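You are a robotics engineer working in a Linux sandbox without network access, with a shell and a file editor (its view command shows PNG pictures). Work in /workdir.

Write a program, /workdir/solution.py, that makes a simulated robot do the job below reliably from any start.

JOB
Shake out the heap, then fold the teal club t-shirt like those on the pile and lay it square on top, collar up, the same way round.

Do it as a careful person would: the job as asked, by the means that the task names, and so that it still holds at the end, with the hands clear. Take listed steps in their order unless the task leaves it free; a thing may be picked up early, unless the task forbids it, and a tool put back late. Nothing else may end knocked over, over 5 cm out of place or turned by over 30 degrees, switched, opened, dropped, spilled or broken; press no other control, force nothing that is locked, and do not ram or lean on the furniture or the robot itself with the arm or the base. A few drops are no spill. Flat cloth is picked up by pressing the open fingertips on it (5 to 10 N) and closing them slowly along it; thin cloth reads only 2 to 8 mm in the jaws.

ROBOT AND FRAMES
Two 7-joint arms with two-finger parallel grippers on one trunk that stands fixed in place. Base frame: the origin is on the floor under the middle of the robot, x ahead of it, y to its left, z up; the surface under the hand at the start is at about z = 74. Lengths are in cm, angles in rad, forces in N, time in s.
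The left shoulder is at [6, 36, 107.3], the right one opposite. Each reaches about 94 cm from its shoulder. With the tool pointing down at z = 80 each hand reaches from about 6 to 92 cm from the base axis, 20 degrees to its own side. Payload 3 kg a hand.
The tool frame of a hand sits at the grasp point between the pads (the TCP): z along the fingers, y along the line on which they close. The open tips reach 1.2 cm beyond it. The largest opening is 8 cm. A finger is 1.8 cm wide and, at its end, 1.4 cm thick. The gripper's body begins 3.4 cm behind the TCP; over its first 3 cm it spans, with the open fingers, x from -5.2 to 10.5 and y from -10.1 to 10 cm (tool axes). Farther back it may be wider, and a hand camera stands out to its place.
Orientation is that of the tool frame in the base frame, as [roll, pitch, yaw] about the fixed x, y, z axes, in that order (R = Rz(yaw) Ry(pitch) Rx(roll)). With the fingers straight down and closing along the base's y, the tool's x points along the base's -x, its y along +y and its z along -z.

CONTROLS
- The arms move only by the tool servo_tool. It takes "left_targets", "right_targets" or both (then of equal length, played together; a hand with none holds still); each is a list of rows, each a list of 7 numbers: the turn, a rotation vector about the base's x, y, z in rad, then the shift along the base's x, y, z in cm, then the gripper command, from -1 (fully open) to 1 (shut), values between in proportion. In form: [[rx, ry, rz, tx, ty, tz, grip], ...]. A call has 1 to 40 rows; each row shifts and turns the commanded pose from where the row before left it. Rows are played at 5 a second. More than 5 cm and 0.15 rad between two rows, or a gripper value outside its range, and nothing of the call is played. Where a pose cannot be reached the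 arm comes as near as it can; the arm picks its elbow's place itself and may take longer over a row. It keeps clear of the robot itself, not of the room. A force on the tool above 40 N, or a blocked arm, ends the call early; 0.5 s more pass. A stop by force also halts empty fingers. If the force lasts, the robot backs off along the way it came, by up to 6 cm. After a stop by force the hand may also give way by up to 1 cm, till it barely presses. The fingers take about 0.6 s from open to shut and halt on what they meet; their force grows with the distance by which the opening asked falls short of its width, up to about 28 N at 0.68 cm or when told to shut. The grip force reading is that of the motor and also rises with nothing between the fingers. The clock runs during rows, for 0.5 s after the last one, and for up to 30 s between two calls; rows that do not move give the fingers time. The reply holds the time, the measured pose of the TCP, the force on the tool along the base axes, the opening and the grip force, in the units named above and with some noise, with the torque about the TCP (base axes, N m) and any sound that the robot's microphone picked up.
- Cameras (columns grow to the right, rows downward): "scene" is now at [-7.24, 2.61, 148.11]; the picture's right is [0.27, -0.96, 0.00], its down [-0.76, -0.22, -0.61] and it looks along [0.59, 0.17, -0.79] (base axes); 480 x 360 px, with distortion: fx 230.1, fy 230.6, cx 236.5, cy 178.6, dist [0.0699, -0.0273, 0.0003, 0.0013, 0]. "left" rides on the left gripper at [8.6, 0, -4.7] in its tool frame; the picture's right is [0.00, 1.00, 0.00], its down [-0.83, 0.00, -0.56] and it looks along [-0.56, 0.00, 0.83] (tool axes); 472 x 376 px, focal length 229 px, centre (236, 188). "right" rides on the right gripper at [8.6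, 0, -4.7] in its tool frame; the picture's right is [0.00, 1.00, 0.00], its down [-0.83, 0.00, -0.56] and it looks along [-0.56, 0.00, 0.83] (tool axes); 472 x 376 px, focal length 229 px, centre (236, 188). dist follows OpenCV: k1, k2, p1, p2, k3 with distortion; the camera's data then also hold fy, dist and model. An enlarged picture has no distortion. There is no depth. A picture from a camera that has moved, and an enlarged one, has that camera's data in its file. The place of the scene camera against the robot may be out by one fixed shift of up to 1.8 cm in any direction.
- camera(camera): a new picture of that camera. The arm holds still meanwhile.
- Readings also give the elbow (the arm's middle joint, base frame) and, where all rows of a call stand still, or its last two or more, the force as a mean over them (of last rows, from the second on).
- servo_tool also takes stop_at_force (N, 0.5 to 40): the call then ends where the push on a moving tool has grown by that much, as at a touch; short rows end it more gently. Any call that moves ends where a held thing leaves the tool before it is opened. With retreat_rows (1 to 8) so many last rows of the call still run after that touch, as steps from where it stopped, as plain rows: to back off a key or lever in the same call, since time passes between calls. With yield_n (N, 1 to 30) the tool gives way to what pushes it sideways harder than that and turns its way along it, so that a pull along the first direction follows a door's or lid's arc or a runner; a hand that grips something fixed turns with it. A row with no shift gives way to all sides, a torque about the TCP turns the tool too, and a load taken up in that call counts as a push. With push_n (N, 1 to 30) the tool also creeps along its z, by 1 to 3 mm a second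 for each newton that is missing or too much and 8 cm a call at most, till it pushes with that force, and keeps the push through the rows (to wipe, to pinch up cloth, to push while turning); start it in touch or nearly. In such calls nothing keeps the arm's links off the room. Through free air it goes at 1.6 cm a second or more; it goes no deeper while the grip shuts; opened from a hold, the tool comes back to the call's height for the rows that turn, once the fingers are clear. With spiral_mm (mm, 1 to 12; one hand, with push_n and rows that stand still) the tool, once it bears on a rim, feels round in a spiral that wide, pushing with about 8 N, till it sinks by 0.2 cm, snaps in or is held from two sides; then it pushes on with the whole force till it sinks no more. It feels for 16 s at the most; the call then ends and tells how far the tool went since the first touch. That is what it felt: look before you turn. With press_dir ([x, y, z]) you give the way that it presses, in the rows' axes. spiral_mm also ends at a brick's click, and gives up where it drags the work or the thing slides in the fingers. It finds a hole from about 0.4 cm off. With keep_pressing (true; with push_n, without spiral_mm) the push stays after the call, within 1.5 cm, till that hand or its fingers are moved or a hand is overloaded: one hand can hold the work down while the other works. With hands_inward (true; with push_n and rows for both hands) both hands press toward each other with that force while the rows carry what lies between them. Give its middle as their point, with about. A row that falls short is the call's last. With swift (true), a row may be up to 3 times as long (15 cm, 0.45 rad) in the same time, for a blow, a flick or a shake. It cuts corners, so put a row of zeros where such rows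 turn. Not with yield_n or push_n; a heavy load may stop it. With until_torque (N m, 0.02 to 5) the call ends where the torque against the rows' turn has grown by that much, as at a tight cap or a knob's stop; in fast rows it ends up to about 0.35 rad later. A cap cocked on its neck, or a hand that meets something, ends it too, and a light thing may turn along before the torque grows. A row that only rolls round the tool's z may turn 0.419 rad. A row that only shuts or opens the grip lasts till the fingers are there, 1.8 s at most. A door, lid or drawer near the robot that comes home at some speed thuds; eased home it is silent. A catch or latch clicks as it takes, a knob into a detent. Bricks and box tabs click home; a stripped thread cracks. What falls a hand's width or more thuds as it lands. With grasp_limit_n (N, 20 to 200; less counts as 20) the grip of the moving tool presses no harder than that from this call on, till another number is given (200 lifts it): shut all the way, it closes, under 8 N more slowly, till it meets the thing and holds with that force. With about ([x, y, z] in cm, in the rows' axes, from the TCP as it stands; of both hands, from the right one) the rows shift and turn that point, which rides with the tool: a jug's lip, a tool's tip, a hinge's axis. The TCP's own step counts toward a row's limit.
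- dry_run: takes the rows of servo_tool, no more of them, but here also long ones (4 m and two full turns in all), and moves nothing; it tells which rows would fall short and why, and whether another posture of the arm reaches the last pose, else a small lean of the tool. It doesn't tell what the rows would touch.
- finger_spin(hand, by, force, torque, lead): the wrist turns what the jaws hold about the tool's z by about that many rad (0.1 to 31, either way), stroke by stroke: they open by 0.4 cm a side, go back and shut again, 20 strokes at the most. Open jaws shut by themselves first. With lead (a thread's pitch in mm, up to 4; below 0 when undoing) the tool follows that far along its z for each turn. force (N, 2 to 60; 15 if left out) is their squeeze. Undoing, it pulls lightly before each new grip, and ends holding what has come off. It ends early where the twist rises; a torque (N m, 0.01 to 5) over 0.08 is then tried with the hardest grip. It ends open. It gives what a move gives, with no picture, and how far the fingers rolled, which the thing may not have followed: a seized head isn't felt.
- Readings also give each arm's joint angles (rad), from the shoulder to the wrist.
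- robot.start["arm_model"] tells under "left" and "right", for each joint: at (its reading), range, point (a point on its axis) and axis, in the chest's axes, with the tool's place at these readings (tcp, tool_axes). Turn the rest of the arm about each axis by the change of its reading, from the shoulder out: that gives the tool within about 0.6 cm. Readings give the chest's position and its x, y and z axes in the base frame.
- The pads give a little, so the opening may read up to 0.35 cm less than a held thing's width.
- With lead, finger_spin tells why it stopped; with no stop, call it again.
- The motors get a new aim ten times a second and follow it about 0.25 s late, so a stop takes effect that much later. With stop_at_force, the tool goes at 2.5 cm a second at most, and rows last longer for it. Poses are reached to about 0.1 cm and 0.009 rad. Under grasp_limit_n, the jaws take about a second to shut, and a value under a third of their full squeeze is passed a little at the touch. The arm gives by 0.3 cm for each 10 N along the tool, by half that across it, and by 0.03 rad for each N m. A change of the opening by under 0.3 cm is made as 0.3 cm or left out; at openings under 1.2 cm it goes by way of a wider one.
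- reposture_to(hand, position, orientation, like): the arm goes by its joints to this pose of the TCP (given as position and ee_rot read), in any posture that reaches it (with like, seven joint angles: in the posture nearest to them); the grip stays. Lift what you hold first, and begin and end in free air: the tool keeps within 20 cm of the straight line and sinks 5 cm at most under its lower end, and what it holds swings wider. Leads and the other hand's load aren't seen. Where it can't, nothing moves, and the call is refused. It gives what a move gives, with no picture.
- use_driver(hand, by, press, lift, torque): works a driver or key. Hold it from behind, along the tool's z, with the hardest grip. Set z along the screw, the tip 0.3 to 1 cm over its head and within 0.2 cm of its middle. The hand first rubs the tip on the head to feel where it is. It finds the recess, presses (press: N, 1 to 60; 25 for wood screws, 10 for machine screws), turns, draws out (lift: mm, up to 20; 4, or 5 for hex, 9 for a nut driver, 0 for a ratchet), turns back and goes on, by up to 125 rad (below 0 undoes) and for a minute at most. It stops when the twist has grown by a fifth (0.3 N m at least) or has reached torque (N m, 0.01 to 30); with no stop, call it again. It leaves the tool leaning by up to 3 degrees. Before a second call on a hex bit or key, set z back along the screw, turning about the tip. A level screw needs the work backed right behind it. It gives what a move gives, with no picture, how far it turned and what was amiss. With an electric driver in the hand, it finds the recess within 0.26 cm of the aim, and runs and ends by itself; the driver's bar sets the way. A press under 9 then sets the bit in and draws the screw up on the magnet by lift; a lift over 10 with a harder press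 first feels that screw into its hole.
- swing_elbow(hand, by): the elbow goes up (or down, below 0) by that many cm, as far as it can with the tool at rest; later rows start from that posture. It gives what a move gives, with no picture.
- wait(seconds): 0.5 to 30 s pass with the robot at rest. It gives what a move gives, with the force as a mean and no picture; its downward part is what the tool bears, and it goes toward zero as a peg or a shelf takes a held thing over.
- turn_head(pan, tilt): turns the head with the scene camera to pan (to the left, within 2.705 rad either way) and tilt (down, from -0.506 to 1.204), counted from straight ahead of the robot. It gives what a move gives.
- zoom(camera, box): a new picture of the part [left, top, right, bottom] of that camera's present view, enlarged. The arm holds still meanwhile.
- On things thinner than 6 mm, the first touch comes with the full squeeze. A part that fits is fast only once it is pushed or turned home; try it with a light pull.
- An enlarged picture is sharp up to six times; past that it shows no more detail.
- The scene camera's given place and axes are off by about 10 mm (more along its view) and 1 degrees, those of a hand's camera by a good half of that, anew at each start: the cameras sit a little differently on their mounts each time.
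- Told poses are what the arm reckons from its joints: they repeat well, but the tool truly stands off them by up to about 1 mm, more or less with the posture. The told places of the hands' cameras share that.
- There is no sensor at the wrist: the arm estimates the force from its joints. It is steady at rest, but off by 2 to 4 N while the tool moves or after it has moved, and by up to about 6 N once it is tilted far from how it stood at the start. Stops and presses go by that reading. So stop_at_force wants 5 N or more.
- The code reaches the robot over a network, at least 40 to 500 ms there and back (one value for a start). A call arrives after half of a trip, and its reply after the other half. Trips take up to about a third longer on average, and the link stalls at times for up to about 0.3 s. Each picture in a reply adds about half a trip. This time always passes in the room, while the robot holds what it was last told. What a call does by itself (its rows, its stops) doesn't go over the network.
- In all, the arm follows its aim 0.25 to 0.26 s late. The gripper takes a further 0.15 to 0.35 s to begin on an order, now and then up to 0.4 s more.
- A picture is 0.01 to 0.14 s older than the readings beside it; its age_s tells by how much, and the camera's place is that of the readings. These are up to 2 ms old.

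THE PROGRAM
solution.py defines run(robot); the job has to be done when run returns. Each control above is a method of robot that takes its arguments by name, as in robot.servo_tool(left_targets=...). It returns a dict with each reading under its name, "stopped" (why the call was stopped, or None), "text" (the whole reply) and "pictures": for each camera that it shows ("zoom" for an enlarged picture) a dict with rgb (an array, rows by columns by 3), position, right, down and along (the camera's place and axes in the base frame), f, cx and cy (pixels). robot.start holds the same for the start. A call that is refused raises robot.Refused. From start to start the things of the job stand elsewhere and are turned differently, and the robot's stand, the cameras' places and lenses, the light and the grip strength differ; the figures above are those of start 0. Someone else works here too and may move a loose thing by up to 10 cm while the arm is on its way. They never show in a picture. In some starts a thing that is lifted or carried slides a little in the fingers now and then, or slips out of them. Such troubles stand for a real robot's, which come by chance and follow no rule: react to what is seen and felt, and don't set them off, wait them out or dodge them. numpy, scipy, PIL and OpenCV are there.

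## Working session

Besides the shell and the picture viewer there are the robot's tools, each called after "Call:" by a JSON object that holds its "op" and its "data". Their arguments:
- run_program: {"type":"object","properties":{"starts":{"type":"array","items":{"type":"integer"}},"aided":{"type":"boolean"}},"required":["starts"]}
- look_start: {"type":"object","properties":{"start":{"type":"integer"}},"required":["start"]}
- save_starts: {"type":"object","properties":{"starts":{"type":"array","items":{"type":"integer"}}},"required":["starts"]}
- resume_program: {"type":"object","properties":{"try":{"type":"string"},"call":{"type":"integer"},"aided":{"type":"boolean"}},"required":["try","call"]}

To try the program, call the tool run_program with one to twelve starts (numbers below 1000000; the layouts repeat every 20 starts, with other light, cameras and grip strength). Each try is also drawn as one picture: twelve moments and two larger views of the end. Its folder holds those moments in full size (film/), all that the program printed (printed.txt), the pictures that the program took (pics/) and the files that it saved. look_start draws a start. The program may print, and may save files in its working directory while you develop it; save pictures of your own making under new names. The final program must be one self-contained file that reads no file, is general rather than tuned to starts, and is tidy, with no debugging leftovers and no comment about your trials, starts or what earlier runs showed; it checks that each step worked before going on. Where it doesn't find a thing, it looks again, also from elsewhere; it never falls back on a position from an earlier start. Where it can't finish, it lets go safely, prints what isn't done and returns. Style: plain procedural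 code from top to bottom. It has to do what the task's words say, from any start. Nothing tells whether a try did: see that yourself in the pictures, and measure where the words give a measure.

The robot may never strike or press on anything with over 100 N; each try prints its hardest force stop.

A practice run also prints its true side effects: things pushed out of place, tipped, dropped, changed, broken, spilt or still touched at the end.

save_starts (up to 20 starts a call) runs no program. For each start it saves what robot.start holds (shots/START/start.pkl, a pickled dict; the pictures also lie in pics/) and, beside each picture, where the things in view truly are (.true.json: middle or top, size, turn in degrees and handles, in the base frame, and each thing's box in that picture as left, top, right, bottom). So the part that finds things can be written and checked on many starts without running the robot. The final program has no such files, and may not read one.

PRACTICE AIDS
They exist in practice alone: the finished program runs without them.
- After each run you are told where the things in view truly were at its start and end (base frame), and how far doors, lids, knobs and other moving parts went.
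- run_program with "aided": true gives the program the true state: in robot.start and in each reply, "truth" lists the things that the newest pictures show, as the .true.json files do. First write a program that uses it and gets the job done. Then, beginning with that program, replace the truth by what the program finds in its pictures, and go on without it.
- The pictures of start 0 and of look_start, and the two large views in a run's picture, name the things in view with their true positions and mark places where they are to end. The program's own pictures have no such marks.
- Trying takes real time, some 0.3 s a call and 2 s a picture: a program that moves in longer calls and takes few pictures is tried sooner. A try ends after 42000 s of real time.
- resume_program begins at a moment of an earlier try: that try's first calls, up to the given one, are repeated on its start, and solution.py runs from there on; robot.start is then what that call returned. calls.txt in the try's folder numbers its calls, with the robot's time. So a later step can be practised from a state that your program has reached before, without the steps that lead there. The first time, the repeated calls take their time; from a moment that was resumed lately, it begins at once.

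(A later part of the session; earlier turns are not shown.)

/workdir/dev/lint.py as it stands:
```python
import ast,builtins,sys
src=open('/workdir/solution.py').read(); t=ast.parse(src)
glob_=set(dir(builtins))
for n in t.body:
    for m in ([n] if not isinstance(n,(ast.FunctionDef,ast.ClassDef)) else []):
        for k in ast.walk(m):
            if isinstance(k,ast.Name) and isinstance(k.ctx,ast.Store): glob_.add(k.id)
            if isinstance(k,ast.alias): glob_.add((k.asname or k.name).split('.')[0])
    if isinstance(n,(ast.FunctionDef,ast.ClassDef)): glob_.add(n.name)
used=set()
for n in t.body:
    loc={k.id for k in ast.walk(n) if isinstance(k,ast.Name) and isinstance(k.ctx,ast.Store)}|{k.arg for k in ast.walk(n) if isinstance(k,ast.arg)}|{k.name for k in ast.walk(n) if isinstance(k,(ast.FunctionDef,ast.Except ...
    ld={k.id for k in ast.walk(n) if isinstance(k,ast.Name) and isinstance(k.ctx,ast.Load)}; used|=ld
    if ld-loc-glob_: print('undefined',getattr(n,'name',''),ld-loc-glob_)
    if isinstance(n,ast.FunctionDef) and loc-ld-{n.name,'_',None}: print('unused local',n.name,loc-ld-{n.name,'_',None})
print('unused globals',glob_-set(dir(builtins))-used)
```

View /workdir/m0.png

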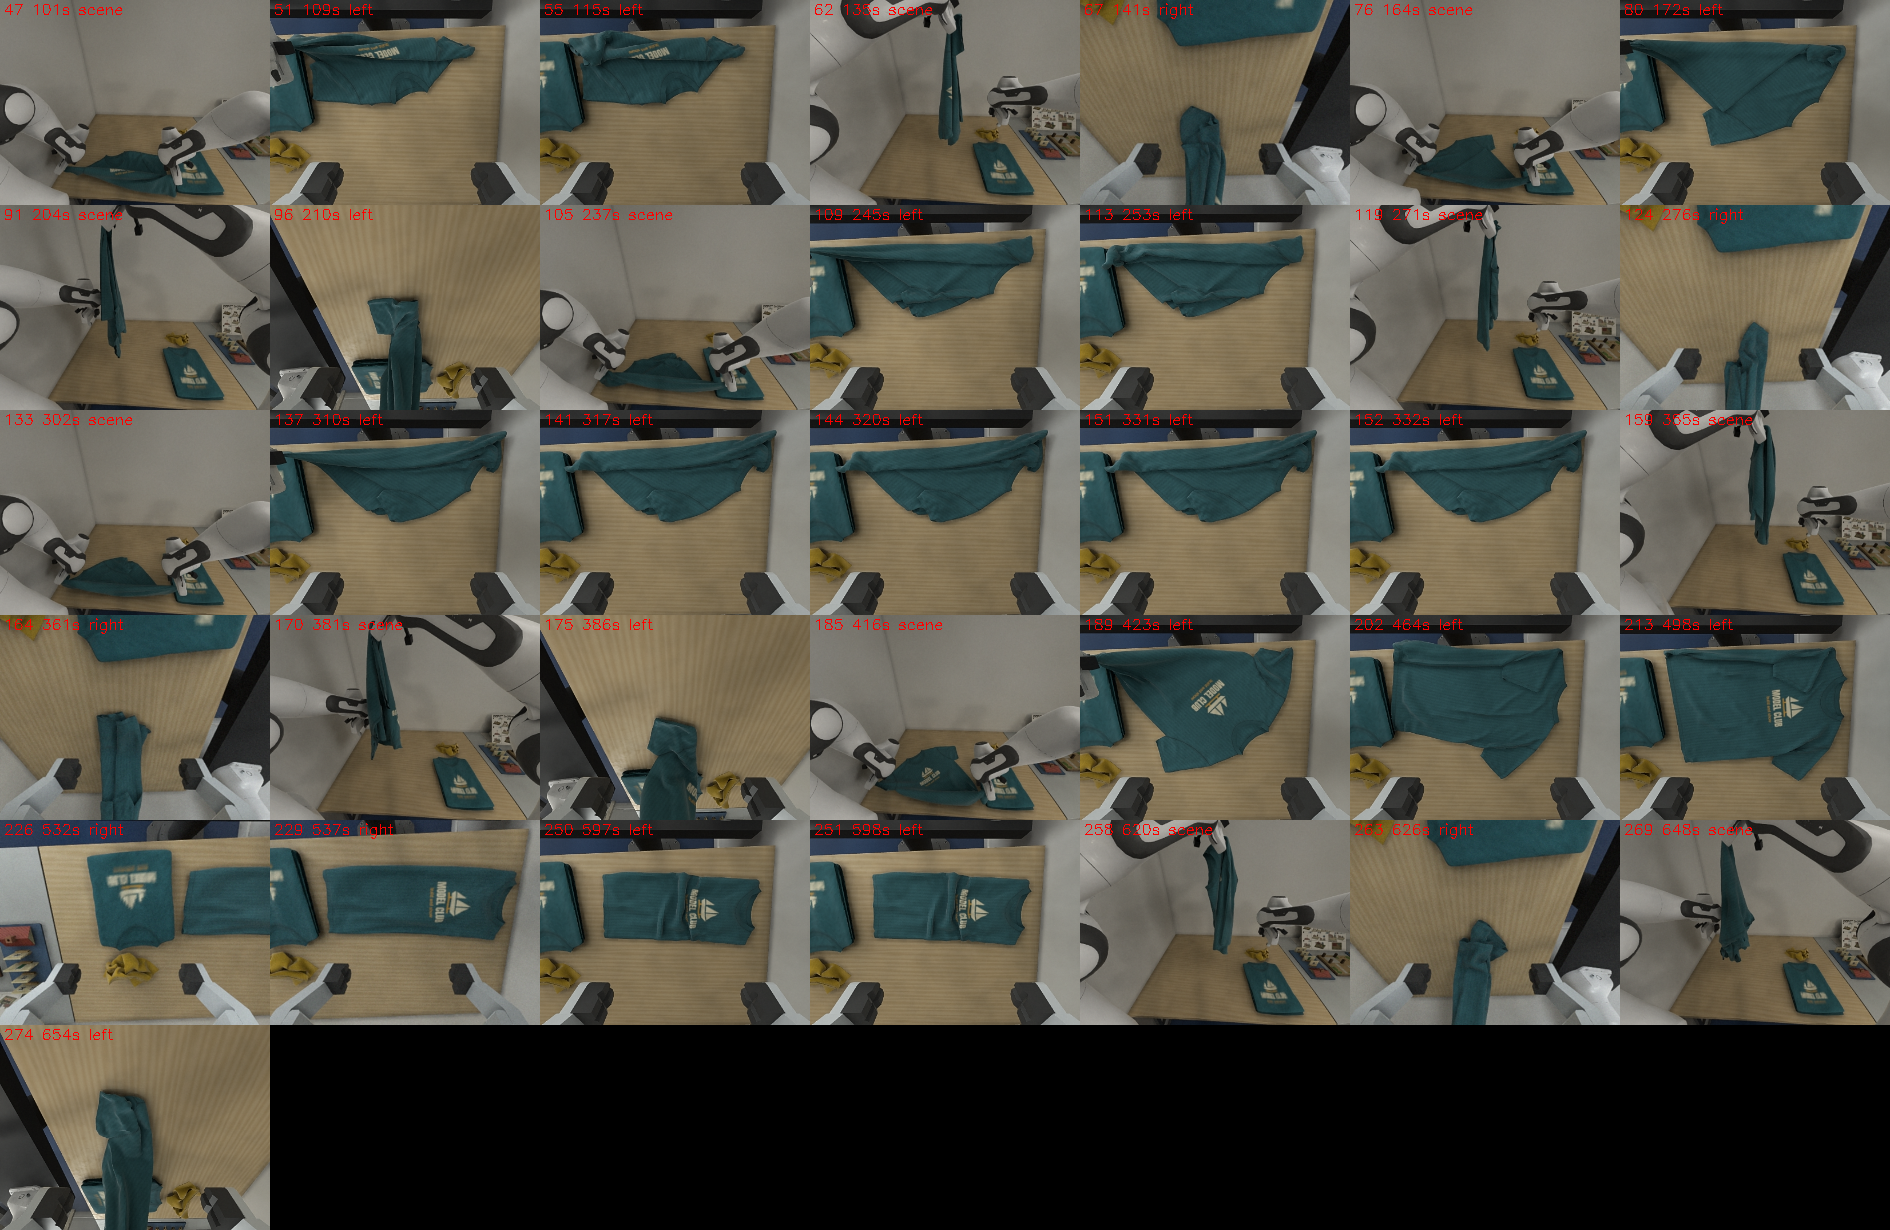

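```bash
cd /workdir; cmp solution.py runs/037_start70/solution.py && echo "same as the tested program"; python3 dev/lint.py; grep -c "#D$\|open(\|pickle\|truth" solution.py
```

```text
same as the tested program
unused globals {'run'}
0
```

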